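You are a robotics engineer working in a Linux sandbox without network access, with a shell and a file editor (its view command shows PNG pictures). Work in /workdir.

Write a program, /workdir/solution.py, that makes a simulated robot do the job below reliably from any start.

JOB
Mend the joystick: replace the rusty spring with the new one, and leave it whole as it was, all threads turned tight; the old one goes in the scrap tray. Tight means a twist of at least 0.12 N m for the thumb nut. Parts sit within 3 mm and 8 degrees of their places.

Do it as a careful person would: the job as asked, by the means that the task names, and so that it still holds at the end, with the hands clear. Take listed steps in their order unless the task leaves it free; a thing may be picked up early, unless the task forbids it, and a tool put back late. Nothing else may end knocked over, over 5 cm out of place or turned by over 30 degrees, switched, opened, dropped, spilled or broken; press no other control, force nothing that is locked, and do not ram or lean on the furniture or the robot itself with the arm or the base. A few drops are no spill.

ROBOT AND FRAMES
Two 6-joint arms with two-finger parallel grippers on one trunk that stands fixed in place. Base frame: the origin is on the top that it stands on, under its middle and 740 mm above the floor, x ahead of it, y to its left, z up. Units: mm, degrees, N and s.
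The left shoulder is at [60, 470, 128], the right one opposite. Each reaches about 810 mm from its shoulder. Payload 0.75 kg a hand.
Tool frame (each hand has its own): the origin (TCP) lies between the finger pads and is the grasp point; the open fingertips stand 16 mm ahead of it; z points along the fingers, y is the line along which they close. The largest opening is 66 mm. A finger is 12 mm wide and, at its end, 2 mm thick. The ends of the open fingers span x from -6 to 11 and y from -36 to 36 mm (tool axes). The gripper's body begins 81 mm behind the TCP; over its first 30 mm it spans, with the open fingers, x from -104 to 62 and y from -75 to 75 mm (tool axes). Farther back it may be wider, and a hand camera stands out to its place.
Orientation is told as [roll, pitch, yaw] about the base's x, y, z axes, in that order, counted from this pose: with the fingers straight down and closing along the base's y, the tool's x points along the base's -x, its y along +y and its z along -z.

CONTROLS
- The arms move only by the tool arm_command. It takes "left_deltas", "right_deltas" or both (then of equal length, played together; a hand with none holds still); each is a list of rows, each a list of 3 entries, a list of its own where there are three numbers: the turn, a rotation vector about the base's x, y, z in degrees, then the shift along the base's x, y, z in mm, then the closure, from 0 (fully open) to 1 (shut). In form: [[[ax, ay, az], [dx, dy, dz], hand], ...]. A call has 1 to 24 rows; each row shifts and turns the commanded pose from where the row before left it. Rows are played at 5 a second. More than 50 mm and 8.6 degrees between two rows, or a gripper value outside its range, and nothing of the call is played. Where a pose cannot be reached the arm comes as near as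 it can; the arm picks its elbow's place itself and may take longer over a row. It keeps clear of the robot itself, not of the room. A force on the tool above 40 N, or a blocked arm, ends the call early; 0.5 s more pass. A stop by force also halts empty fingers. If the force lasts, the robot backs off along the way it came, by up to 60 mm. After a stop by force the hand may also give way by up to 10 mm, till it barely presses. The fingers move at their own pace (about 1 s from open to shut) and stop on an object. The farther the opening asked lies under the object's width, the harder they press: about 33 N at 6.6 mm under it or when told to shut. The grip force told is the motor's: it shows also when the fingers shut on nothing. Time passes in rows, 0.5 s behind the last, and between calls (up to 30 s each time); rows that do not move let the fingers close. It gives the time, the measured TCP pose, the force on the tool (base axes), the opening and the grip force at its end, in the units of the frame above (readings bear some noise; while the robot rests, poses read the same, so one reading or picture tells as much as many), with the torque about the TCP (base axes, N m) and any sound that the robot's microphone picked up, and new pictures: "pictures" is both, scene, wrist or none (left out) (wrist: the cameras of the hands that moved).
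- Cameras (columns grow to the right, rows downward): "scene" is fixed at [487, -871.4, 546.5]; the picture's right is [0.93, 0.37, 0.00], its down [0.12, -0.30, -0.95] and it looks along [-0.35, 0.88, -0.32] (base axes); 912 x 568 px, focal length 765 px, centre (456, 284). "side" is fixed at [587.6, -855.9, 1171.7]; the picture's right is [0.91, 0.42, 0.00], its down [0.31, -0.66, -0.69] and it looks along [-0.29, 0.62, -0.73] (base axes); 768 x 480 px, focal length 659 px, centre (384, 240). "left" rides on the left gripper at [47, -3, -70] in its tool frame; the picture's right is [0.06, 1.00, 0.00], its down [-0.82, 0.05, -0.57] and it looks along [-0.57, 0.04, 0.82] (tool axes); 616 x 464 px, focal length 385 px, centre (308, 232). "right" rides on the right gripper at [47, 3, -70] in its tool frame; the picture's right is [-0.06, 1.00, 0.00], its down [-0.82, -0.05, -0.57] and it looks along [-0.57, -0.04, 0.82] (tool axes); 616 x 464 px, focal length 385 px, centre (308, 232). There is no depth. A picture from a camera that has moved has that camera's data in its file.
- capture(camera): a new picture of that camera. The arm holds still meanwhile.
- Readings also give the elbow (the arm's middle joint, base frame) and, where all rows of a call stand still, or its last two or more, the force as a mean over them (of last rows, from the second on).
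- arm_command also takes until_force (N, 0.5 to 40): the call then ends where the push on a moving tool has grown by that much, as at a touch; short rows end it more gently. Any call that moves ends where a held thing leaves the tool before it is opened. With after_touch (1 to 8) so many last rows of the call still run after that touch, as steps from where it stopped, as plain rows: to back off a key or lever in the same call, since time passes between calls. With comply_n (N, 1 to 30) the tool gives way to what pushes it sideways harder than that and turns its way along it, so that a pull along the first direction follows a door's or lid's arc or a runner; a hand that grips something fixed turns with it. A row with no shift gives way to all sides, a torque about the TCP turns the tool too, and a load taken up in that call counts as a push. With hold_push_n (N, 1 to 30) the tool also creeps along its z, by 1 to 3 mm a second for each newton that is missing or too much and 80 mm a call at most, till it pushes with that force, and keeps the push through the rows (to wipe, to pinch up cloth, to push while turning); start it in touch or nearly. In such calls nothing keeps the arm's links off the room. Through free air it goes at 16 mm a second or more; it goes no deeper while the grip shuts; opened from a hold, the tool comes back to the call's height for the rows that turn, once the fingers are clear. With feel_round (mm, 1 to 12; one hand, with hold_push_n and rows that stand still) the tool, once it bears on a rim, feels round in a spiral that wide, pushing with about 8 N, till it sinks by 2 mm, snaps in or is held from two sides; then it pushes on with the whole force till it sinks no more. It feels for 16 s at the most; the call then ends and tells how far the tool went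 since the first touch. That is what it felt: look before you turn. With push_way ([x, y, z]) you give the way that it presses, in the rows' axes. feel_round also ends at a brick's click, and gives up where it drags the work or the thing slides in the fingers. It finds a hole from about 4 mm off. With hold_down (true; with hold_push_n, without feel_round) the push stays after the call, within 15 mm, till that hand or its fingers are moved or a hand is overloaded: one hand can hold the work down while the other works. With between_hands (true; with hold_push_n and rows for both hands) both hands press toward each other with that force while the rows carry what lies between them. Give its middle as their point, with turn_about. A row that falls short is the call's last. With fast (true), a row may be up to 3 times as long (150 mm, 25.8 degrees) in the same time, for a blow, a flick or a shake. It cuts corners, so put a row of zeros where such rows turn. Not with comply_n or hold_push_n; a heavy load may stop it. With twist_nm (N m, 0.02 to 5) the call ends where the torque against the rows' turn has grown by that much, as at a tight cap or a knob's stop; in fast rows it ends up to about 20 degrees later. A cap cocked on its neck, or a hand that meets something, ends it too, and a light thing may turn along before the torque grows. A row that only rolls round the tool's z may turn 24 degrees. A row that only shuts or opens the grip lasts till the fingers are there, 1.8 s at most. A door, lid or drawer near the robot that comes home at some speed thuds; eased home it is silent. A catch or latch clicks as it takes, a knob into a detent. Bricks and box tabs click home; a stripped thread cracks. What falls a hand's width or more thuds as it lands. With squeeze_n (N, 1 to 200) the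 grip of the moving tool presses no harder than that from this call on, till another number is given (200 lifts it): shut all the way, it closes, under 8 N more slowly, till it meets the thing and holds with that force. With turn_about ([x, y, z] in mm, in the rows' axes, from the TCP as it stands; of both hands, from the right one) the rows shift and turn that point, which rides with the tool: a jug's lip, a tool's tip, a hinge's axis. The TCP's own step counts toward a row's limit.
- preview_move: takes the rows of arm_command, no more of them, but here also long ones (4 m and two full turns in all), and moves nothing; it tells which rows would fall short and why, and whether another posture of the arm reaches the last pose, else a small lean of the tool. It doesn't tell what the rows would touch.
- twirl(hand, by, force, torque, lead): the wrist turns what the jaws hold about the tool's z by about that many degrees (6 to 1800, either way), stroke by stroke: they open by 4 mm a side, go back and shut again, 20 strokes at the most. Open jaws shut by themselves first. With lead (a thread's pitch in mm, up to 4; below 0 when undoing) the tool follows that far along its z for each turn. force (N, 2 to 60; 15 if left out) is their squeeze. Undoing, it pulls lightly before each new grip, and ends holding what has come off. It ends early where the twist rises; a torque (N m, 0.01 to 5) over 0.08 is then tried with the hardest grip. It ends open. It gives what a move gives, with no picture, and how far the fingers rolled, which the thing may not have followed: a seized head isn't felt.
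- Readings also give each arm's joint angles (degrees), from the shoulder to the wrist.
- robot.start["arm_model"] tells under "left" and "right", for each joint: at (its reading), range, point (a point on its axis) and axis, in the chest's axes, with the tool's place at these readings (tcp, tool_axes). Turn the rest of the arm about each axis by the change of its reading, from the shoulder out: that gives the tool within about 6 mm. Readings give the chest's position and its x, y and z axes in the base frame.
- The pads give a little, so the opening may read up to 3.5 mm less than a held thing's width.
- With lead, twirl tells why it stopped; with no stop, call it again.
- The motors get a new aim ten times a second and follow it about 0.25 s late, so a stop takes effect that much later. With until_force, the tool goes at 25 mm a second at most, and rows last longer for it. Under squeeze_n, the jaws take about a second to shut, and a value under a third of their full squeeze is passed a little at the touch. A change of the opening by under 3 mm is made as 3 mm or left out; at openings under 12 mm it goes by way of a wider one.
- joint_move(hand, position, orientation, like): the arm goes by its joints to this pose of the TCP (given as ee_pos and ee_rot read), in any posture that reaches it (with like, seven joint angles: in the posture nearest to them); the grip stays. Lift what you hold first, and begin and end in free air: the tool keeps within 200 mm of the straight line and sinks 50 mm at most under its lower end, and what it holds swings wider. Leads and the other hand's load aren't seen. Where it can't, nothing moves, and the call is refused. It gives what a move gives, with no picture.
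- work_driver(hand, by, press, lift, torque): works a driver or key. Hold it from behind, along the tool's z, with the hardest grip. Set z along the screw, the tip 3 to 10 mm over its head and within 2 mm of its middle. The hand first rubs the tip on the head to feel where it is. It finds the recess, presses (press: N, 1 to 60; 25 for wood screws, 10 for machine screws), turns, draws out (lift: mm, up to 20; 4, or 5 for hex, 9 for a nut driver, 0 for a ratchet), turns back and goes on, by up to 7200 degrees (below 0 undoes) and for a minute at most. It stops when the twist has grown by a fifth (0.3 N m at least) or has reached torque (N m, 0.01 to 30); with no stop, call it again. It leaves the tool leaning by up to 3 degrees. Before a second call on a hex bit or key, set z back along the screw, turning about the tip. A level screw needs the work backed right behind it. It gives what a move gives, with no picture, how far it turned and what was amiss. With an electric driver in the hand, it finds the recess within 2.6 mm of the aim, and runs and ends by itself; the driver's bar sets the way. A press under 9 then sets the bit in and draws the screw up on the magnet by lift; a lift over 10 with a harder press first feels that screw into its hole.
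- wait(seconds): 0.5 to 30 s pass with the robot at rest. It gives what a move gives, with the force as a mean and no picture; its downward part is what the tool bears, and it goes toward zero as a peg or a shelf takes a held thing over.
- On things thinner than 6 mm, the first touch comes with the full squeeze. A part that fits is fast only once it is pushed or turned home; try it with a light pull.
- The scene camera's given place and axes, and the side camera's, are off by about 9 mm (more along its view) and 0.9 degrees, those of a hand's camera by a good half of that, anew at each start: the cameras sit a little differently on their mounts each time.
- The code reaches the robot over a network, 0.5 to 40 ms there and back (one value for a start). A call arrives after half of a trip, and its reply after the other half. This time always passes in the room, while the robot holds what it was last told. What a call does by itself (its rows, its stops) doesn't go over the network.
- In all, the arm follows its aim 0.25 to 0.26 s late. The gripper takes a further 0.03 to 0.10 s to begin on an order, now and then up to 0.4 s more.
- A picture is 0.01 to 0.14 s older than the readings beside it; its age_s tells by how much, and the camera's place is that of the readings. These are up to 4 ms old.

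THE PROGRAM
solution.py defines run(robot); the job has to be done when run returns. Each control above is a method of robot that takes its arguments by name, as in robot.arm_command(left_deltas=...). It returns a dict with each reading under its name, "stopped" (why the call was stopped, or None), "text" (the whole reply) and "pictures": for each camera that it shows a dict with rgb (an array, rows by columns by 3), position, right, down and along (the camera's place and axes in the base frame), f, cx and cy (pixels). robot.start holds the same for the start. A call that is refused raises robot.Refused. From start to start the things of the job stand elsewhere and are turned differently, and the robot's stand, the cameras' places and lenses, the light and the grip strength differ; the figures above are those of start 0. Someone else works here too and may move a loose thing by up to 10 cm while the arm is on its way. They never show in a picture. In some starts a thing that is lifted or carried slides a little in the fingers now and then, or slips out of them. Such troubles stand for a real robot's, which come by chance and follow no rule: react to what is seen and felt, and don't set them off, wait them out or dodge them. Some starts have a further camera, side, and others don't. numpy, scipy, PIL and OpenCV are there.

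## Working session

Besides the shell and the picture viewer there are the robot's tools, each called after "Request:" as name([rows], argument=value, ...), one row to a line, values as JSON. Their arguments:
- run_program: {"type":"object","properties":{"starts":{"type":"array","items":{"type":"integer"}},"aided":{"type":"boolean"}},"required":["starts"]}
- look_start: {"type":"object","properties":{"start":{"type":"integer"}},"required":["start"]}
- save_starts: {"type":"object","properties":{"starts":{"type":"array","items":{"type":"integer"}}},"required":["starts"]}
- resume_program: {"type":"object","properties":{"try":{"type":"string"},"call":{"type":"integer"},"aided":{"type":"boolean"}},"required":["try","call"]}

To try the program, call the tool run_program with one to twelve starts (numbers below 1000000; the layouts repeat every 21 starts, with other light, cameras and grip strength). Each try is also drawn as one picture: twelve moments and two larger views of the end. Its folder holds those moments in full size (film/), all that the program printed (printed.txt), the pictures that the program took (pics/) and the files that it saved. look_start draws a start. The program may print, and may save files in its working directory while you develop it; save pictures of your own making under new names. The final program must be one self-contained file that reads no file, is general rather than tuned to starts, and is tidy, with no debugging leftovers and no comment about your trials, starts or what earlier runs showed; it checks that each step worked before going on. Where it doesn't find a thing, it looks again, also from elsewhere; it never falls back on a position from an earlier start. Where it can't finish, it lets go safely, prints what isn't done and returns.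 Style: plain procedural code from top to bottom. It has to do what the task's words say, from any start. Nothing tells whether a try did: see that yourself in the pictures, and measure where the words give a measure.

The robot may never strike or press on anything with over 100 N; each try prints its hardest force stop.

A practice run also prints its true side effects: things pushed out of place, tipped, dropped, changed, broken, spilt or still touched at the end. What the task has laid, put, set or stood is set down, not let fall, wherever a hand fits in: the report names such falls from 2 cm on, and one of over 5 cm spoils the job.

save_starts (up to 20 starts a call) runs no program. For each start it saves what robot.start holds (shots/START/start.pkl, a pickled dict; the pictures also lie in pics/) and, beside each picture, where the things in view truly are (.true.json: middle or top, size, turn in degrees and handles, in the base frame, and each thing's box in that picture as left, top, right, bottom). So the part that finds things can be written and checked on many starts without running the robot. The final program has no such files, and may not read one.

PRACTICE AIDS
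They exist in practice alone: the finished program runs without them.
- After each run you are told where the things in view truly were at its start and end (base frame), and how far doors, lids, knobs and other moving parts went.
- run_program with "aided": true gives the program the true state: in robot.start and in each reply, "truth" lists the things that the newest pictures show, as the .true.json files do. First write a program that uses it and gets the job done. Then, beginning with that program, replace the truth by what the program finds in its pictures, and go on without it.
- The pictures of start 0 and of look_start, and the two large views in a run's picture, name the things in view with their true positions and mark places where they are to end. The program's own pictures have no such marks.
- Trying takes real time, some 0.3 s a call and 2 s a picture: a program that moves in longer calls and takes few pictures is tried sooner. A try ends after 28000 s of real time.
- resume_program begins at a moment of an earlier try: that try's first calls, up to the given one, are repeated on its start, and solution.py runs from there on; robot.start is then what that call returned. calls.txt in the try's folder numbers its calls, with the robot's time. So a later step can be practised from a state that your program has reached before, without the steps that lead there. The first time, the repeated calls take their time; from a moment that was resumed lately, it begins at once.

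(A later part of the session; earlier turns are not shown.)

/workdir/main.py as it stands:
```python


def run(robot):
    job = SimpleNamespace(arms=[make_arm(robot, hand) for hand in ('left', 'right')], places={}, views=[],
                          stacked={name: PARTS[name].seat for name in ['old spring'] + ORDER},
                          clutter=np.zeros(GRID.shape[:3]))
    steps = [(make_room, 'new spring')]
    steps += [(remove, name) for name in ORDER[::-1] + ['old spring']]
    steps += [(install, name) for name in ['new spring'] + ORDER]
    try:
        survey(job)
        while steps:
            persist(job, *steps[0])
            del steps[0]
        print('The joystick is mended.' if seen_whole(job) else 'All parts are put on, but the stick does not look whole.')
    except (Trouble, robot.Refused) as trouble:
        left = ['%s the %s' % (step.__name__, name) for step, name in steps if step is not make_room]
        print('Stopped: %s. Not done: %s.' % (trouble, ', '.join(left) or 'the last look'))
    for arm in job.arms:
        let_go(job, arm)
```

View /workdir/tmp/m.png

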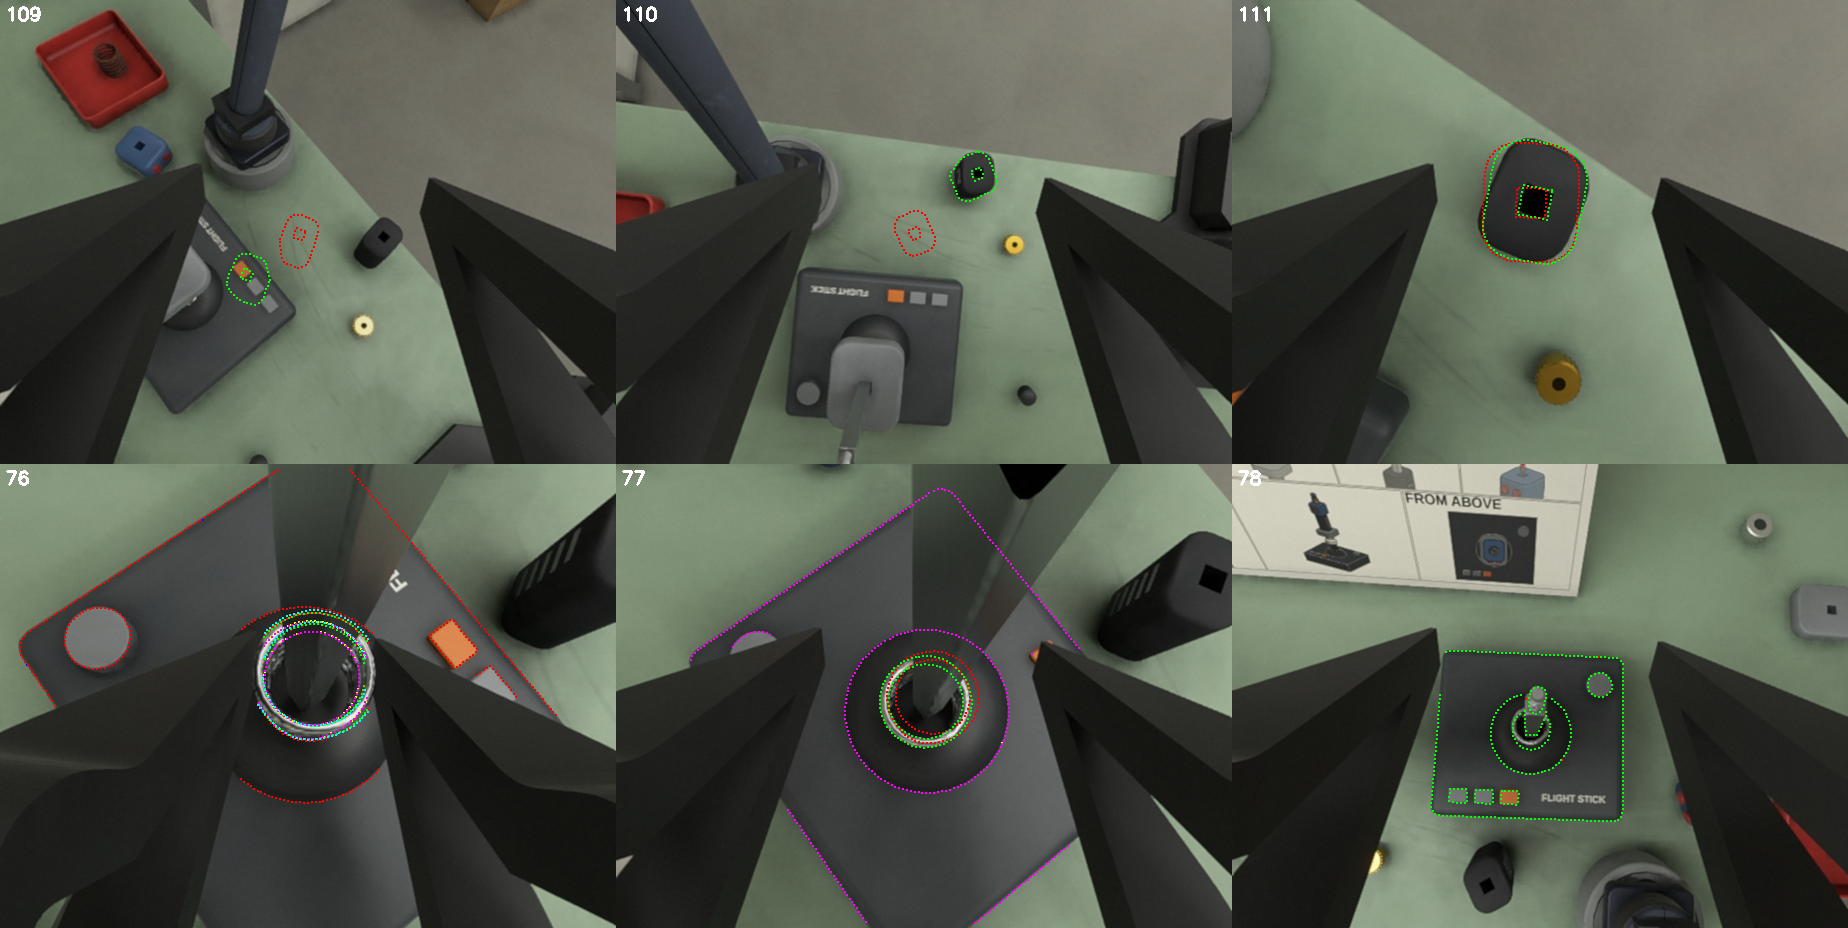

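```bash
cd /workdir && wc -l core.py plan.py see.py task.py main.py dbg.py body.py && cat core.py
```

```text
  510 core.py
  274 plan.py
  175 see.py
  644 task.py
   20 main.py
   43 dbg.py
   32 body.py
 1698 total
import re
from contextlib import suppress
from itertools import islice
from types import SimpleNamespace

import cv2
import numpy as np
from scipy.ndimage import distance_transform_edt
from scipy.optimize import least_squares
from scipy.sparse.csgraph import dijkstra
from scipy.spatial.transform import Rotation

inv = np.linalg.inv
UP = np.array([0.0, 0.0, 1.0])
TOOL_DOWN = np.diag([-1.0, 1.0, -1.0])
JOINTS = [0, 1, 3, 4, 5, 6]
LOW, HIGH = np.array([-172, -102, 25, -170, 10, -174]), np.array([172, 69, 151, 170, 126, 174])
DEAD_BAND = np.array([0.25, 0.35, 0.42, 0.12, 0.15, 0.3])


class Trouble(Exception):
    """A step has gone wrong."""


# ---------------------------------------------------------------- geometry

def rot(vector):
    return Rotation.from_rotvec(vector, degrees=True).as_matrix()


def rotvec(matrix):
    return Rotation.from_matrix(matrix).as_rotvec(degrees=True)


def frame(place=(0, 0, 0), axes=np.eye(3)):
    pose = np.zeros(np.broadcast_shapes(np.shape(place)[:-1], np.shape(axes)[:-2]) + (4, 4))
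    pose[..., :3, :3], pose[..., :3, 3], pose[..., 3, 3] = axes, place, 1
    return pose


def upright(place, yaw=0.0):
    return frame(place, rot([0, 0, yaw]))


def carry(pose, points):
    return np.asarray(points) @ pose[:3, :3].T + pose[:3, 3]


def gap(a, b):
    turn = a[..., :3, :3] @ np.swapaxes(b[..., :3, :3], -1, -2)
    return np.concatenate([a[..., :3, 3] - b[..., :3, 3], rotvec(turn)], -1)


def nudged(pose, step):
    return frame(pose[:3, 3] + step[:3], rot(step[3:]) @ pose[:3, :3])


def raised(pose, height):
    return frame(height * UP) @ pose


def wrap(angle):
    return (angle + 180) % 360 - 180


def bearing_of(pose):
    return np.degrees(np.arctan2(-pose[0, 1], pose[1, 1]))


def attitude(bearing, lean=0.0):
    """Tool axes of a hand that leans back toward bearing by lean, its camera on the upper side."""
    return rot([0, 0, bearing]) @ rot([0, lean, 0]) @ TOOL_DOWN


# ---------------------------------------------------------------- shapes

def slab(a, b, corner, z0, z1, top=0.0, bottom=0.0, at=(0, 0)):
    arc = np.linspace(0, np.pi / 2, 7)
    levels = [(z1 - top * (1 - np.sin(u)), top * (1 - np.cos(u))) for u in arc[::2]]
    levels += [(z0 + bottom * (1 - np.sin(u)), bottom * (1 - np.cos(u))) for u in arc[::2]]
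    points = []
    for z, inset in levels:
        r = max(corner - inset, 0)
        for k, (sx, sy) in enumerate([(1, 1), (-1, 1), (-1, -1), (1, -1)]):
            points.append(np.c_[at[0] + sx * (a / 2 - inset - r) + r * np.cos(arc + k * np.pi / 2),
                                at[1] + sy * (b / 2 - inset - r) + r * np.sin(arc + k * np.pi / 2),
                                np.full(len(arc), z)])
    return np.vstack(points)


def lathe(profile, at=(0, 0)):
    t = np.linspace(0, 2 * np.pi, 48, endpoint=False)
    return np.vstack([np.c_[at[0] + r * np.cos(t), at[1] + r * np.sin(t), np.full(len(t), z)] for r, z in profile])


def fingers(width):
    tip = [(x, y, 17.0) for x in (-2.6, 7.4) for y in (0, 1.6)]
    root = [(x, y, -34.0) for x in (-19.4, 18.5) for y in (4.3, 22.4)]
    one = np.array(tip + root) + [0, width / 2, 0]
    return [one * [1, -1, 1], one]


def head_button(x):
    points = lathe([(5.4, -24), (5.4, -26.2), (4.6, -27)])
    return points[:, [0, 2, 1]] + [x, 0, 18]


BASE = [slab(170, 150, 8.7, 0, 36, 8.3, 9), lathe([(36, 36), (33.2, 41), (26, 45.5), (16, 49), (8, 50)]),
        lathe([(11, 44)], (60, 45))] + [slab(15.2, 11.2, 1, 39.3, 39.3, at=(x, -56.4)) for x in (-16, -38, -60)]
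SHOULDER, THREAD_START, STUD = 214.5, 227.0, 247.0
LEAN = 44.0


def part(seat, body, marks, lean=0.0, pad=(2, 0, 0), height=0.0, keyed=False):
    """seat: its underside's height on the stick; pad: the tool point that grips its axis at that height."""
    hull = np.vstack(body)
    return SimpleNamespace(seat=seat, body=body, shape=body + marks, hull=np.vstack([hull, hull * [1, 1, 0]]), lean=lean,
                           pad=np.array(pad, float), height=height, keyed=keyed, width=np.ptp(hull[:, 0]),
                           radius=np.hypot(*hull[:, :2].T).max(), top=hull[:, 2].max())


SPRING = part(50, [lathe([(15, 1.5), (15, 28.5), (14.5, 29.6), (13.5, 30)])], [lathe([(12.2, 28.5)])], LEAN, (2, 0, 12), 18)
PARTS = {
    'old spring': SPRING,
    'new spring': SPRING,
    'cup': part(80, [lathe([(19, 0), (19, 9.5), (12, 16)])], [lathe([(12, 16)]), lathe([(6.8, 16)])], LEAN, (-3.7, 0, 16), 2),
    'collar': part(96, [lathe([(13.1, 16)])], [lathe([(6.8, 16)])], LEAN, (-3.7, 0, 16), 2.5),
    'rest': part(112, [slab(56, 68, 14, 0, 16, 2, 2)], [slab(9.8, 9.8, 0, 16, 16)], LEAN, (-3.7, 0, 16), 2, True),
    'grip': part(128, [slab(32, 40, 11, 0, 60, 2, 2)], [slab(9.8, 9.8, 0, 60, 60)], height=53, keyed=True),
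    'head': part(188, [head_button(9), head_button(-9), slab(44, 48, 10, 0, 32, 5, 4.3)], [slab(9.8, 9.8, 0, 32, 32)],
                 height=27, keyed=True),
    'nut': part(221, [lathe([(10.4, 5), (10.4, 14.3), (9.3, 16)])], [lathe([(3.25, 16)])], pad=(0, 0, 0), height=19.5),
    'cap': part(238, [lathe([(9, 0), (9, 13), (7.7, 15), (6.4, 16)])], [], height=19),
    'tray': part(0, [slab(130, 110, 12, 22, 25)], [], keyed=True),
    'joystick': part(0, BASE, [], keyed=True),
}
ORDER = ['cup', 'collar', 'rest', 'grip', 'head', 'nut', 'cap']


def stick_shape(stacked):
    """The joystick with these parts on it, each with its underside at the given height."""
    shape = BASE + [cloud + height * UP for name, height in stacked.items() for cloud in PARTS[name].body]
    top = shape[-1][:, 2].max() if stacked else 50
    if top < SHOULDER:
        shape.append(slab(8.9, 8.9, 0.5, top, SHOULDER))
    if top < STUD:
        shape.append(lathe([(3, max(top, SHOULDER)), (3, STUD - 0.7), (2.3, STUD)]))
    return shape


# ---------------------------------------------------------------- outlines in pictures

def lens(picture):
    return np.array([picture['f'], picture['cx'] - 0.5, picture['cy'] - 0.5])


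def camera_pose(picture):
    u, _, v = np.linalg.svd(np.c_[picture['right'], picture['down'], picture['along']])
    return frame(picture['position'], u @ v)


def project(k, points):
    return points[..., :2] / points[..., 2:] * k[0] + k[1:]


def contrast(rgb):
    image = np.sqrt(cv2.GaussianBlur(rgb.astype(np.float32), (0, 0), 0.7) + 8) * 16
    grey = image.mean(2, keepdims=True)
    return grey + 2 * (image - grey)


def outline(k, cloud, step):
    cloud = cloud[cloud[:, 2] > 8]
    if len(cloud) < 4:
        return None
    flat = project(k, cloud)
    hull = cv2.convexHull(flat.astype(np.float32), returnPoints=False)[:, 0]
    hull = np.r_[hull, hull[0]]
    side = np.diff(flat[hull], axis=0)
    length = np.hypot(*side.T) + 1e-9
    run = np.r_[0, np.cumsum(length)]
    at = np.arange(step / 2, run[-1], step)
    i = np.searchsorted(run, at) - 1
    part = ((at - run[i]) / length[i])[:, None]
    pixels = flat[hull[i]] + part * side[i]
    nearness = (1 - part) / cloud[hull[i], 2:] + part / cloud[hull[i + 1], 2:]
    points = np.c_[(pixels - k[1:]) / k[0], np.ones(len(at))] / nearness
    return points, pixels, np.c_[side[i, 1], -side[i, 0]] / length[i, None], flat[hull]


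def paint(mask, polygon, margin):
    polygon = np.clip(polygon, -8000, 8000).round().astype(np.int32)
    cv2.fillConvexPoly(mask, polygon, 1)
    if margin:
        cv2.polylines(mask, [polygon], True, 1, 2 * margin)


def shade(view, clouds, margin=4, mask=None):
    mask = np.zeros(view.image.shape[:2], np.uint8) if mask is None else mask.copy()
    for cloud in clouds:
        shape = outline(view.k, cloud, 1e6)
        if shape:
            paint(mask, shape[3], margin)
    return mask


def contours(view, clouds, hidden, step=4):
    hidden = hidden.copy()
    rows, columns = hidden.shape
    found = [(np.zeros((0, 3)), np.zeros((0, 2)), np.zeros((0, 2)), np.zeros(0, int))]
    for index in reversed(range(len(clouds))):
        shape = outline(view.k, clouds[index], step)
        if shape is None:
            continue
        points, pixels, normals, polygon = shape
        seen = (pixels > 4).all(1) & (pixels < [columns - 5, rows - 5]).all(1)
        at = pixels[seen].round().astype(int)
        seen[seen] = hidden[at[:, 1], at[:, 0]] == 0
        found.append((points[seen], pixels[seen], normals[seen], np.full(seen.sum(), index)))
        paint(hidden, polygon, 3)
    return [np.concatenate(x) for x in zip(*found)]


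def sample(image, pixels):
    pixels = pixels.astype(np.float32)
    return cv2.remap(image, pixels[..., 0], pixels[..., 1], cv2.INTER_LINEAR, borderMode=cv2.BORDER_REPLICATE)


def edges(image, pixels, normals, reach):
    t = np.arange(-reach - 1, reach + 1.01, 0.5)
    along = np.c_[-normals[:, 1], normals[:, 0]]
    line = pixels[:, None] + t[None, :, None] * normals[:, None]
    profile = sum(sample(image, line + s * along[:, None]) for s in (-1.5, 0, 1.5)) / 3
    slope, t = np.linalg.norm(profile[:, 4:] - profile[:, :-4], axis=2) / 2, t[2:-2]
    peak = np.zeros_like(slope)
    middle = slope[:, 1:-1]
    peak[:, 1:-1] = middle * (middle >= slope[:, 2:]) * (middle > slope[:, :-2])
    j = np.clip((np.sqrt(peak) * np.exp(-0.5 * (t / reach) ** 2)).argmax(1), 1, len(t) - 2)
    i = np.arange(len(j))
    a, b, c = slope[i, j - 1], slope[i, j], slope[i, j + 1]
    return t[j] + 0.25 * np.clip((a - c) / np.minimum(a - 2 * b + c, -1e-6), -1, 1), peak[i, j]


def edge_maps(view, hidden):
    """Edge strength for each of eight directions, blank where the picture is hidden."""
    gx, gy = (cv2.Sobel(view.image, cv2.CV_32F, *order) / 8 for order in ((1, 0), (0, 1)))
    maps = []
    for angle in np.arange(8) * np.pi / 8:
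        c, n = float(np.cos(angle)), float(np.sin(angle))
        edge = np.linalg.norm(gx * c + gy * n, axis=2) - 0.5 * np.linalg.norm(gy * c - gx * n, axis=2)
        edge = cv2.dilate(np.where(hidden, 0, np.clip(edge, 0, 8)).astype(np.float32), np.ones((5, 5)))
        maps.append(cv2.GaussianBlur(edge, (0, 0), 2))
    return maps


def slide_onto(view, maps, shape, pose, reach, keep=None):
    """Shift shape in its own level, by up to reach pixels, to where its outline meets the most edges."""
    points, pixels, normals, _ = contours(view, [carry(pose, c) for c in shape], np.zeros(maps[0].shape, np.uint8))
    if keep:
        points, pixels, normals = (x[keep(carry(inv(pose), points))] for x in (points, pixels, normals))
    if len(points) < 8:
        return pose
    size = 2 * reach + 1
    votes = np.zeros((size, size), np.float32)
    maps = [np.pad(m, reach) for m in maps]
    sectors = np.round(np.arctan2(normals[:, 1], normals[:, 0]) / np.pi * 8).astype(int) % 8
    for (x, y), sector in zip(pixels.round().astype(int), sectors):
        votes += maps[sector][y:y + size, x:x + size]
    down, right = np.array(np.unravel_index(votes.argmax(), votes.shape)) - reach
    middle, level = np.median(points, 0), pose[:3, 2]
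    ray = middle + np.array([right, down, 0]) * middle[2] / view.k[0]
    return frame(ray * (middle @ level) / (ray @ level) - middle) @ pose


def track(view, shape, pose, hidden, spread, reaches, prior, keep=None):
    """Fit the outline of shape, posed in the camera's frame, to the picture's edges.

    spread: how far (mm, degrees, along and about the shape's own axes) it may lie from prior.
    """
    stiffness = np.diag(1 / np.asarray(spread, float) ** 2)
    for reach in reaches:
        points, pixels, normals, _ = contours(view, [carry(pose, c) for c in shape], hidden)
        own = carry(inv(pose), points)
        if keep:
            points, pixels, normals, own = (x[keep(own)] for x in (points, pixels, normals, own))
        if len(points) < 8:
            return pose, 0.0
        offset, strength = edges(view.image, pixels, normals, reach)
        pull = np.c_[normals, -(normals * points[:, :2]).sum(1) / points[:, 2]] * view.k[0] / points[:, 2:]
        pull = pull @ pose[:3, :3]
        slope = np.c_[pull, np.radians(np.cross(own, pull))]
        astray = gap(inv(prior) @ pose, np.eye(4))
        step = np.zeros(6)
        for _ in range(5):
            miss = offset - slope @ step
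            weight = np.clip(strength / 8, 0, 1) ** 2 / (1 + (4 * miss / reach) ** 2) ** 2
            knowledge = slope.T @ (slope * weight[:, None]) * 2 / reach + stiffness
            step = np.linalg.solve(knowledge, slope.T @ (weight * offset) * 2 / reach - stiffness @ astray)
        pose = pose @ frame(step[:3], rot(step[3:]))
    return pose, np.sum((abs(miss) < 1) & (strength > 3)) / max(len(miss), 30)


# ---------------------------------------------------------------- the arms

def chain(model, angles):
    """The tool's poses at these joint angles."""
    pose = frame(128 * UP)
    for j, angle in zip(JOINTS, np.moveaxis(angles, -1, 0)):
        axis, point = np.array(model['axis'][j]), np.array(model['point'][j])
        turn = rot(np.multiply.outer(angle - model['at'][j], axis / np.linalg.norm(axis)))
        pose = pose @ frame(point - turn @ point, turn)
    u, _, v = np.linalg.svd(np.array(model['tool_axes']).T)
    return pose @ frame(model['tcp'], u @ v)


def posture(model, poses):
    """Joint angles for tool poses in closed form, with the elbow's and the wrist's places."""
    shoulder, elbow, wrist = (np.array(model['point'][j]) + 128 * UP for j in (1, 3, 5))
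    upper, fore = np.linalg.norm(elbow - shoulder), np.linalg.norm(wrist - elbow)
    ahead = np.cross(model['axis'][1], UP)
    rise = [np.arctan2(v[2], v @ ahead) for v in (elbow - shoulder, wrist - elbow)]
    wrist = poses[..., :3, 3] - poses[..., :3, 2] * np.linalg.norm(wrist - 128 * UP - model['tcp'])
    x, y, z = np.moveaxis(wrist - shoulder, -1, 0)
    span, heading = np.sqrt(x * x + y * y + z * z), np.arctan2(y, x)
    corner = lambda a, b: np.arccos(np.clip((a * a + span * span - b * b) / (2 * a * span), -1, 1))
    first, second = np.arcsin(z / span) + corner(upper, fore), np.arcsin(z / span) - corner(fore, upper)
    toward = lambda slope: np.stack([np.cos(heading) * np.cos(slope), np.sin(heading) * np.cos(slope), np.sin(slope)], -1)
    along, under = toward(second), toward(second - np.pi / 2)
    tool = [poses[..., :3, i] for i in range(3)]
    dot = lambda a, b: (a * b).sum(-1)
    angles = np.degrees(np.stack([
        heading, rise[0] - first, first - second - rise[0] + rise[1],
        np.arctan2(dot(tool[2], np.cross(along, under)), dot(tool[2], under)),
        np.arccos(np.clip(dot(tool[2], along), -1, 1)),
        np.arctan2(dot(along, tool[1]), -dot(along, tool[0]))], -1))
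    angles[..., 1:3] += [model['at'][1], model['at'][3]]
    angles[..., [0, 3, 5]] *= np.sign(model['axis'][0][2])
    return angles, shoulder + upper * toward(first), wrist


def solve(model, poses):
    angles = posture(model, poses)[0]
    return angles + wrap(angles - posture(model, chain(model, angles))[0])


def note(arm, reply):
    arm.reply = reply
    arm.angles = np.array(reply[arm.hand + '_joint angles'])[JOINTS]
    turn = Rotation.from_euler('xyz', reply[arm.hand + '_ee_rot'], degrees=True).as_matrix()
    arm.read = frame(reply[arm.hand + '_ee_pos'], turn @ TOOL_DOWN)
    arm.width = reply[arm.hand + '_gripper_width']
    arm.force = np.array(reply[arm.hand + '_ft_force'])
    arm.pose = true_pose(arm, arm.angles, arm.read)
    LOG(arm, reply)
    return reply


def true_pose(arm, angles, read):
    return arm.mount @ chain(arm.model, angles + arm.offsets) @ inv(chain(arm.model, angles)) @ read


def readings_at(arm, poses):
    return solve(arm.model, inv(arm.mount) @ poses) - arm.offsets


def make_arm(robot, hand):
    arm = SimpleNamespace(robot=robot, hand=hand, model=robot.start['arm_model'][hand], offsets=np.zeros(6),
                          mount=np.eye(4), slack=np.zeros(6), closure=0.0, sightings=[], load=None, held=None, away=False)
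    note(arm, robot.start)
    arm.aim = frame(arm.read[:3, 3] + 5 * UP, TOOL_DOWN)
    arm.shoulder = np.array(arm.model['point'][1])
    arm.camera = arm.told_camera = inv(arm.read) @ camera_pose(robot.start['pictures'][hand])
    return arm


def as_rows(arm, steps):
    return {arm.hand + '_deltas': [[list(map(float, s[3:])), list(map(float, s[:3])), float(arm.closure)] for s in steps]}


def has_slipped(arm):
    return arm.load is not None and arm.width < PARTS[arm.load].width - 8


def command(arm, steps, **options):
    """Play shift-and-turn steps and keep track of the commanded pose, which no reading tells."""
    for first in range(0, len(steps), 24):
        batch = steps[first:first + 24]
        lead = gap(arm.aim, arm.read)
        stopped = note(arm, arm.robot.arm_command(**as_rows(arm, batch), **options))['stopped']
        row = re.search(r'row (\d+)', stopped or '')
        for step in batch[:int(row.group(1))] if row else batch:
            arm.aim = nudged(arm.aim, step)
        if stopped and 'measured' in stopped:
            arm.aim = arm.read.copy()
        elif 'out of reach' in arm.reply['text']:
            arm.aim = nudged(arm.read, lead)
        elif stopped and row:
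            step = batch[min(int(row.group(1)), len(batch)) - 1]
            arm.aim = nudged(arm.aim, -step * (gap(arm.aim, arm.read) @ step) / (step @ step + 1e-9))
        if has_slipped(arm):
            raise Trouble('the %s slipped out of the fingers' % arm.load)
        if stopped:
            break
    return arm.reply


def line(start, end, pace=25.0):
    way = gap(end, start)
    count = int(np.ceil(max(np.linalg.norm(way[:3]) / pace, np.linalg.norm(way[3:]) / 7, 1)))
    share = np.arange(1, count + 1)[:, None] / count
    return frame(start[:3, 3] + share * way[:3], rot(share * way[3:]) @ start[:3, :3])


def sweep(model, start, end):
    """Poses on the way that turns all joints evenly."""
    poses = chain(model, np.linspace(*solve(model, np.array([start, end])), 150))
    steps = gap(poses[1:], poses[:-1])
    rows = np.cumsum(np.maximum(np.linalg.norm(steps[:, :3], axis=1) / 28, np.linalg.norm(steps[:, 3:], axis=1) / 5.5))
    return poses[1:][np.searchsorted(rows, np.linspace(0, rows[-1], int(rows[-1]) + 2)[1:] - 1e-9).clip(0, 148)]


def follow(arm, path, rest=0, **options):
    """Take the true tool pose along a path, with the joints' friction fed forward."""
    bias = inv(chain(arm.model, arm.angles)) @ arm.read
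    lead = lambda: wrap(solve(arm.model, arm.aim @ inv(bias)) - arm.angles)
    first = last = arm.angles
    sag, slack, aims = lead() - arm.slack, arm.slack, [arm.aim]
    for angles in readings_at(arm, path @ inv(bias)):
        turning = np.clip((angles - last) / 0.08, -1, 1)
        slack, last = slack + abs(turning) * (np.sign(turning) * DEAD_BAND - slack), angles
        aims.append(chain(arm.model, angles + sag + slack) @ bias)
    command(arm, list(gap(np.array(aims[1:]), np.array(aims[:-1]))) + [np.zeros(6)] * rest, **options)
    bias = inv(chain(arm.model, arm.angles)) @ arm.read
    left = np.clip(lead() - sag, -DEAD_BAND, DEAD_BAND)
    arm.slack = left + 0.5 * (slack - left) * (abs(arm.angles - first) > 0.3)
    return gap(path[-1], arm.pose)


def in_reach(arm, path):
    """Whether the robot would take the hand along the path, once it is under way, without meeting itself."""
    path = path[np.argmax(np.linalg.norm(gap(path, arm.pose)[:, :3], axis=1) > 30):]
    path = path[np.linspace(0, len(path) - 1, min(len(path), 24)).round().astype(int)]
    aims = chain(arm.model, np.clip(readings_at(arm, path), LOW + 2, HIGH - 2))
    steps = gap(aims, np.concatenate([[arm.aim], aims[:-1]]))
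    text = arm.robot.preview_move(**as_rows(arm, steps))['text']
    if 'every row is in reach' not in text: SAY(arm, 'preview', text[:300])
    return 'every row is in reach' in text


def move(arm, target, pace=25.0, rest=0, **options):
    return follow(arm, line(arm.pose, target, pace), rest, **options)


def roll(arm, degrees, rise=0.0, pace=23.0, **options):
    """Turn the wrist alone, anticlockwise as seen from behind the hand."""
    count = int(abs(degrees) / pace) + 1
    back = -arm.aim[:3, 2]
    return command(arm, [np.r_[back * rise, back * degrees] / count] * count, **options)


def retreat(arm, aim):
    """Go back to an earlier commanded pose, which takes off a push that has built up since."""
    path = np.concatenate([[arm.aim], line(arm.aim, aim, 5)])
    command(arm, list(gap(path[1:], path[:-1])))


def settle(arm, target, within=1.2, tries=4, pace=25.0):
    for _ in range(tries):
        miss = move(arm, target, pace, rest=1)
        if np.linalg.norm(miss[:3] * [1, 1, 0.7]) < within and np.linalg.norm(miss[3:]) < within:
            break
    return miss


def jaws(arm, opening, **options):
    arm.closure = float(np.clip(1 - opening / 66, 0, 1))
    command(arm, [np.zeros(6)] * 2, **options)
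    return arm.width


def look(arm):
    picture = arm.robot.capture(camera=arm.hand)['pictures'][arm.hand]
    view = SimpleNamespace(arm=arm, rgb=picture['rgb'], image=contrast(picture['rgb']), k=lens(picture),
                           angles=arm.angles, read=arm.read, width=arm.width, load=arm.load, held=arm.held)
    PIC(arm, view)
    return view


def eye(view):
    return true_pose(view.arm, view.angles, view.read) @ view.arm.camera


def finger_shade(view):
    clouds = [np.vstack([f, f[4:] * [1.2, 1, 1] + [0, 0, -12]]) for f in fingers(view.width)]
    return shade(view, [carry(inv(view.arm.camera), c) for c in clouds], 6)


def hand_shade(view):
    load = [carry(inv(view.arm.camera) @ view.held, PARTS[view.load].hull)] if view.load else []
    return shade(view, load, 5, finger_shade(view))


def find_camera(view):
    """Measure the camera's place on the hand from the fingers in its picture."""
    arm, nothing = view.arm, np.zeros(view.image.shape[:2], np.uint8)
    told, shape = inv(arm.told_camera), fingers(view.width)
    near_tip = lambda own: own[:, 2] > -20
    guess = slide_onto(view, edge_maps(view, nothing), shape, told, 60, near_tip)
    tool, quality = track(view, shape, guess, nothing, [8, 8, 8, 0.1, 0.1, 0.2], (24, 20, 14, 10, 7, 5, 3, 2, 2), told, near_tip)
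    return quality, inv(tool)
```

```bash
cd /workdir && cat plan.py
```

```text
# ---------------------------------------------------------------- room to move

CELL = 6.0
GRID = np.stack(np.meshgrid(np.arange(-210, 600, CELL), np.arange(-630, 630, CELL), np.arange(3, 282, CELL), indexing='ij'), -1)
HAND = np.array([(-3, y, -93, 26) for y in (-55, -18, 18, 55)] +
                [(50, 0, -84, 14), (-95, 0, -120, 32), (-55, 0, -128, 24), (-10, 0, -125, 30), (0, 0, -162, 32)], float)
FINGER = np.array([(2, 2, 12, 6), (1, 4, 0, 9), (0, 8, -18, 15), (0, 14, -42, 22), (0, 14, -66, 22)], float)
ABOVE_STUD = STUD + 28


def block(place, radius, top, half=(0, 0), bottom=-50.0):
    """An upright box with rounded corners; with no half sizes, a cylinder."""
    return SimpleNamespace(pose=place if np.ndim(place) == 2 else frame([*place, 0]), radius=radius, half=half,
                           bottom=bottom, top=top)


def robot_blocks(job, margin=0):
    shapes = [((0, 0), 50, 60, (0, 0)), ((-3, 0), 40, 100, (0, 0))]
    for arm in job.arms:
        x, y, _ = arm.shoulder
        shapes += [((x, y), 108, 15, (0, 0)), ((x, y), 75, 85, (0, 0)), ((x, y), 55, 165, (0, 0)), ((x - 130, y), 10, 55, (65, 45))]
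    post = [block((24 - 0.32 * z, 0), 28, z + 30, bottom=z - 30) for z in range(130, 560, 60)]
    return post + [block(place, radius + margin, top + margin, half) for place, radius, top, half in shapes]


def block_around(pose, name):
    hull = PARTS[name].hull
    half = abs(hull[:, :2]).max(0)
    radius = 8.0 if PARTS[name].keyed else half[0]
    return block(pose, radius, pose[2, 3] + PARTS[name].top, half - radius)


def thing_blocks(job, skip=()):
    blocks = []
    for name, pose in job.places.items():
        if name == 'joystick':
            blocks += [block(pose, 8, 39, (77, 67)), block(pose, 30, 48)]
            if 'stick' not in skip:
                blocks.append(block(pose, 8, STUD))
                blocks += [block_around(raised(pose, height), n) for n, height in job.stacked.items()]
        elif name == 'tray':
            blocks += [block(pose @ frame([63 * s, 0, 0]), 2, 25, (0, 53)) for s in (-1, 1)]
            blocks += [block(pose @ frame([0, 53 * s, 0]), 2, 25, (63, 0)) for s in (-1, 1)]
        elif name not in skip:
            blocks.append(block_around(pose, name))
    return blocks


def beside(thing, points):
    own = abs((points[..., :2] - thing.pose[:2, 3]) @ thing.pose[:2, :2]) - thing.half
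    return np.hypot(*np.moveaxis(np.maximum(own, 0), -1, 0)) - thing.radius


def distance(job, points, skip=()):
    """How far points lie from the mapped clutter, the robot's fixed parts and the known things."""
    index = np.clip(np.round((points - GRID[0, 0, 0]) / CELL).astype(int), 0, np.array(GRID.shape[:3]) - 1)
    z = points[..., 2]
    best = np.hypot(job.clutter[tuple(np.moveaxis(index, -1, 0))], np.maximum(z - GRID[0, 0, -1, 2], 0))
    for thing in robot_blocks(job, 8) + thing_blocks(job, skip):
        above = np.maximum(np.maximum(z - thing.top, thing.bottom - z), 0)
        best = np.minimum(best, np.hypot(np.maximum(beside(thing, points), 0), above))
    return best


def hand_balls(width):
    return np.vstack([HAND] + [(FINGER + [0, width / 2, 0, 0]) * [1, side, 1, 1] for side in (-1, 1)])


def loaded_balls(arm):
    if not arm.load:
        return hand_balls(arm.width)
    hull = PARTS[arm.load].hull
    points = np.vstack([hull[::len(hull) // 40], [[0, 0, 0], PARTS[arm.load].top * UP]])
    return np.vstack([hand_balls(arm.width), np.c_[carry(arm.held, points), np.ones(len(points))]])


def room(job, arm, poses, balls, skip=()):
    """For each tool pose, the millimetres that the arm has to spare; joint limits count in too."""
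    angles, elbow, wrist = posture(arm.model, inv(arm.mount) @ poses)
    angles = angles - arm.offsets
    spare = 20 * np.minimum(angles - LOW, HIGH - angles).min(-1)
    points = np.einsum('...ij,kj->...ki', poses[..., :3, :3], balls[:, :3]) + poses[..., None, :3, 3]
    forearm = wrist[..., None, :] + (elbow - wrist)[..., None, :] * np.linspace(0, 0.8, 6)[:, None]
    free = np.minimum(distance(job, points, skip), points[..., 2] + 40)
    return np.min([spare, (free - balls[:, 3]).min(-1), distance(job, forearm).min(-1) - 34], 0)


def exits(spare, pose):
    """Roomy poses straight above pose that can be reached from it; if there are none, pose itself."""
    least = min(spare(pose) - 2, 8)
    tops = [raised(pose, h) for h in (0, 15, 35, 70, 120, 180, 240, 300) if h == 0 or pose[2, 3] + h < 420]
    return [top for top in tops if spare(top) > 12 and spare(line(pose, top, 12)).min() > least] or [pose]


def crossing(arm, spare, a, b):
    path = sweep(arm.model, a, b)
    away = np.linalg.norm(path[:, None, :3, 3] - [a[:3, 3], b[:3, 3]], axis=2)
    needed = np.minimum((spare(np.array([a, b])) + 0.1 * away).min(1) - 3, 22)
    return path if (spare(path) > needed).all() else None


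def route(job, arm, start, end, balls):
    """A clear way from start to end: straight up, across by the joints, with detours if need be, and straight down."""
    spare = lambda poses: room(job, arm, poses, balls)
    ups, downs = exits(spare, start), exits(spare, end)
    strays = np.random.default_rng(0).normal(size=(100, 3, 6)) * np.linspace(0.2, 1.3, 100)[:, None, None] * [20, 25, 25, 30, 30, 20]
    vias = np.linspace(*solve(arm.model, np.array([ups[-1], downs[-1]])), 3) + strays
    vias = chain(arm.model, np.clip(vias.reshape(-1, 6), LOW + 3, HIGH - 3))
    stops = np.array([start, end, *ups, *downs, *vias[(spare(vias) > 30) & (vias[:, 2, 3] > 150) & (vias[:, 2, 2] < -0.3)][:40]])
    angles = solve(arm.model, stops) * [1, 1, 1, 0.5, 0.5, 0.3]
    cost = np.linalg.norm(angles[:, None] - angles, axis=2) + 40
    cost[:2], cost[:, :2] = np.inf, np.inf
    cost[0, 2:2 + len(ups)] = [1 + 0.2 * (up - start)[2, 3] for up in ups]
    cost[2 + len(ups):2 + len(ups) + len(downs), 1] = [1 + 0.2 * (down - end)[2, 3] for down in downs]
    legs = {}
    while len(legs) < 250:
        before, way = dijkstra(cost, indices=0, return_predecessors=True)[1], [1]
        while way[0] > 0:
            way.insert(0, before[way[0]])
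        if way[0] < 0:
            break
        pairs = list(zip(way[1:-2], way[2:-1]))
        for a, b in pairs:
            if (a, b) not in legs:
                legs[a, b] = crossing(arm, spare, stops[a], stops[b])
            if legs[a, b] is None:
                cost[a, b] = np.inf
                break
        else:
            return np.concatenate([line(start, stops[way[1]]), *(legs[pair] for pair in pairs), line(stops[way[-2]], end)])
    return None


def off_shoulder(arm, place, turn):
    """The bearing from place to the arm's shoulder, turned by so much toward the robot's front."""
    x, y = arm.shoulder[:2] - place[:2]
    return np.degrees(np.arctan2(y, x)) - turn * np.sign(arm.shoulder[1])


def overlook(arm, x, y, turn=50, lean=35):
    """A high pose over the arm's own half of the table; at a lean of 35 degrees the camera looks straight down."""
    place = np.array([x, y * np.sign(arm.shoulder[1]), 370.0])
    return frame(place, attitude(off_shoulder(arm, place, turn), lean))


def go_home(job, arm):
    if arm.away and not any(travel(job, arm, overlook(arm, x, 420)) for x in (300, 260, 340)):
        raise Trouble('the %s arm has no clear way back' % arm.hand)
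    arm.away = False


def way_to(job, arm, target):
    """A clear way to target, direct or else by the arm's own half of the table; None if there is none."""
    balls = loaded_balls(arm)
    if room(job, arm, target, balls) > 0:
        for stops in ([arm.pose, target], [arm.pose, overlook(arm, 300, 420), target]):
            legs = [route(job, arm, start, end, balls) for start, end in zip(stops, stops[1:])]
            if all(leg is not None for leg in legs):
                return np.concatenate(legs)
    return None


def travel(job, arm, target, drop=0):
    """Go to target by a clear way, if there is one and the hand can come down from there by drop."""
    path = way_to(job, arm, target)
    if path is None:
        SAY(arm, 'no route to', target[:3, 3], round(bearing_of(target)), 'room', room(job, arm, np.array([arm.pose, target]), loaded_balls(arm)))
        return False
    for other in job.arms:
        if other is not arm:
            go_home(job, other)
    if not in_reach(arm, np.concatenate([path, line(target, raised(target, -drop), 40)])):
        return False
    arm.away = True
    for piece in np.array_split(path, len(path) // 12 + 1):
        miss = follow(arm, piece)
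        if np.linalg.norm(miss[:3]) > 25 or np.linalg.norm(miss[3:]) > 10:
            raise Trouble('the %s arm was held up on its way' % arm.hand)
    move(arm, target, rest=2)
    return True


def come_over(job, arm, place, holds, height):
    """Go to that height over the first of the holds on place that has a clear way; that hold, or None."""
    return next((hold for hold in holds[:12] if travel(job, arm, raised(place @ hold, height), height)), None)


def grasp(name, bearing, lean=None):
    """The tool's pose in the part's frame."""
    part = PARTS[name]
    if lean in (None, part.lean):
        return frame(part.height * UP - attitude(bearing, part.lean) @ part.pad, attitude(bearing, part.lean))
    return frame(max(part.height, 8) * UP - attitude(bearing, lean) @ [2, 0, 12], attitude(bearing, lean))


def grasps(name, lean=None):
    return [grasp(name, bearing, lean) for bearing in ((90, 270) if PARTS[name].keyed else range(0, 360, 10))]


def opening(name):
    return min(PARTS[name].width + 22, 66)


def ease(arm, poses):
    """A mild liking for postures near the middle of the joints' ranges."""
    angles = posture(arm.model, poses)[0] - arm.offsets
    cramped = np.maximum(8 - np.minimum(angles - LOW, HIGH - angles), 0).sum(-1)
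    stretched = np.maximum(abs(angles[..., 2] - 107) - 35, 0)
    return -2 * cramped - 0.3 * stretched - abs(angles - [0, 0, 95, 0, 75, 0]) @ [0, 0, 0.03, 0.03, 0.02, 0.008]


def ranked(job, arm, name, place, holds, rise, skip, cost=0, least=2):
    """The holds on a part at place that can be come down to from rise above, the roomiest first."""
    tools = place @ np.array(holds)
    columns = np.stack([raised(tools, h) for h in np.linspace(0, rise, 5)], 1)
    spare = room(job, arm, columns, hand_balls(opening(name)), skip).min(-1)
    return [holds[i] for i in np.argsort(cost - np.minimum(spare, 28) - ease(arm, tools)) if spare[i] > least]


def nearest_first(job, name):
    return sorted(job.arms, key=lambda arm: np.linalg.norm(arm.shoulder - job.places[name][:3, 3]))


def seat_of(job, name):
    """Where a part is on the stick, or else where it belongs."""
    return raised(job.places['joystick'], job.stacked.get(name, PARTS[name].seat))


def stick_grasps(job, arm, name, holds=None):
    seat = seat_of(job, name)
    return ranked(job, arm, name, seat, holds or grasps(name), ABOVE_STUD - seat[2, 3], ['stick'])


def table_grasps(job, arm, name, holds=None, least=2):
    return ranked(job, arm, name, job.places[name], grasps(name) if holds is None else holds, 60, [name], 0, least)


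def parking_spots(job, arm, name, hold, keep_clear=()):
    """Poses on the table for a part held by hold, the roomiest and nearest first."""
    part, places = PARTS[name], GRID[::3, ::3, 0].reshape(-1, 3) * [1, 1, 0]
    far = np.linalg.norm(places - job.places['joystick'][:3, 3], axis=1)
    spare = distance(job, places + 3 * UP) - part.radius
    spare = np.minimum(spare, beside(block_around(job.places['tray'], 'tray'), places) - part.radius)
    for x, y, z, r in keep_clear:
        sideways = np.maximum(np.hypot(places[:, 0] - x, places[:, 1] - y) - part.radius, 0)
        spare = np.minimum(spare, np.hypot(sideways, max(z - part.top, 0)) - r)
    good = (spare > 16) & (far < 360)
    if not good.any():
        return []
    yaws = np.arange(0, 360, 20)
    poses = frame(places[good, None], rot(yaws[:, None] * UP)).reshape(-1, 4, 4)
    spare = np.minimum(np.repeat(spare[good], len(yaws)), room(job, arm, poses @ hold, hand_balls(opening(name))))
    merit = np.minimum(spare, 30) + ease(arm, poses @ hold) - 0.015 * np.repeat(far[good], len(yaws))
    return [poses[i] for i in np.argsort(-merit)[:60] if spare[i] > 8]


def claim(name, place, hold):
    """Balls that cover a part and the hand that takes it."""
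    balls = hand_balls(opening(name))
    return list(np.c_[carry(place @ hold, balls[:, :3]), balls[:, 3]]) + [np.r_[place[:3, 3], PARTS[name].radius]]


def plan_parking(job, arm, name, hold):
    """Spots for a part that leave room for the grasps still to come."""
    keep_clear = []
    if 'new spring' in job.places:
        holds = next(filter(None, (table_grasps(job, other, 'new spring') for other in nearest_first(job, 'new spring'))), [])
        keep_clear += claim('new spring', job.places['new spring'], holds[0]) if holds else []
    for later in list(job.stacked)[1:4] if 'old spring' in job.stacked else []:
        spots = parking_spots(job, arm, later, grasp(later, 90), keep_clear)
        keep_clear += claim(later, spots[0], grasp(later, 90)) if spots else []
    return parking_spots(job, arm, name, hold, keep_clear) or parking_spots(job, arm, name, hold)
```

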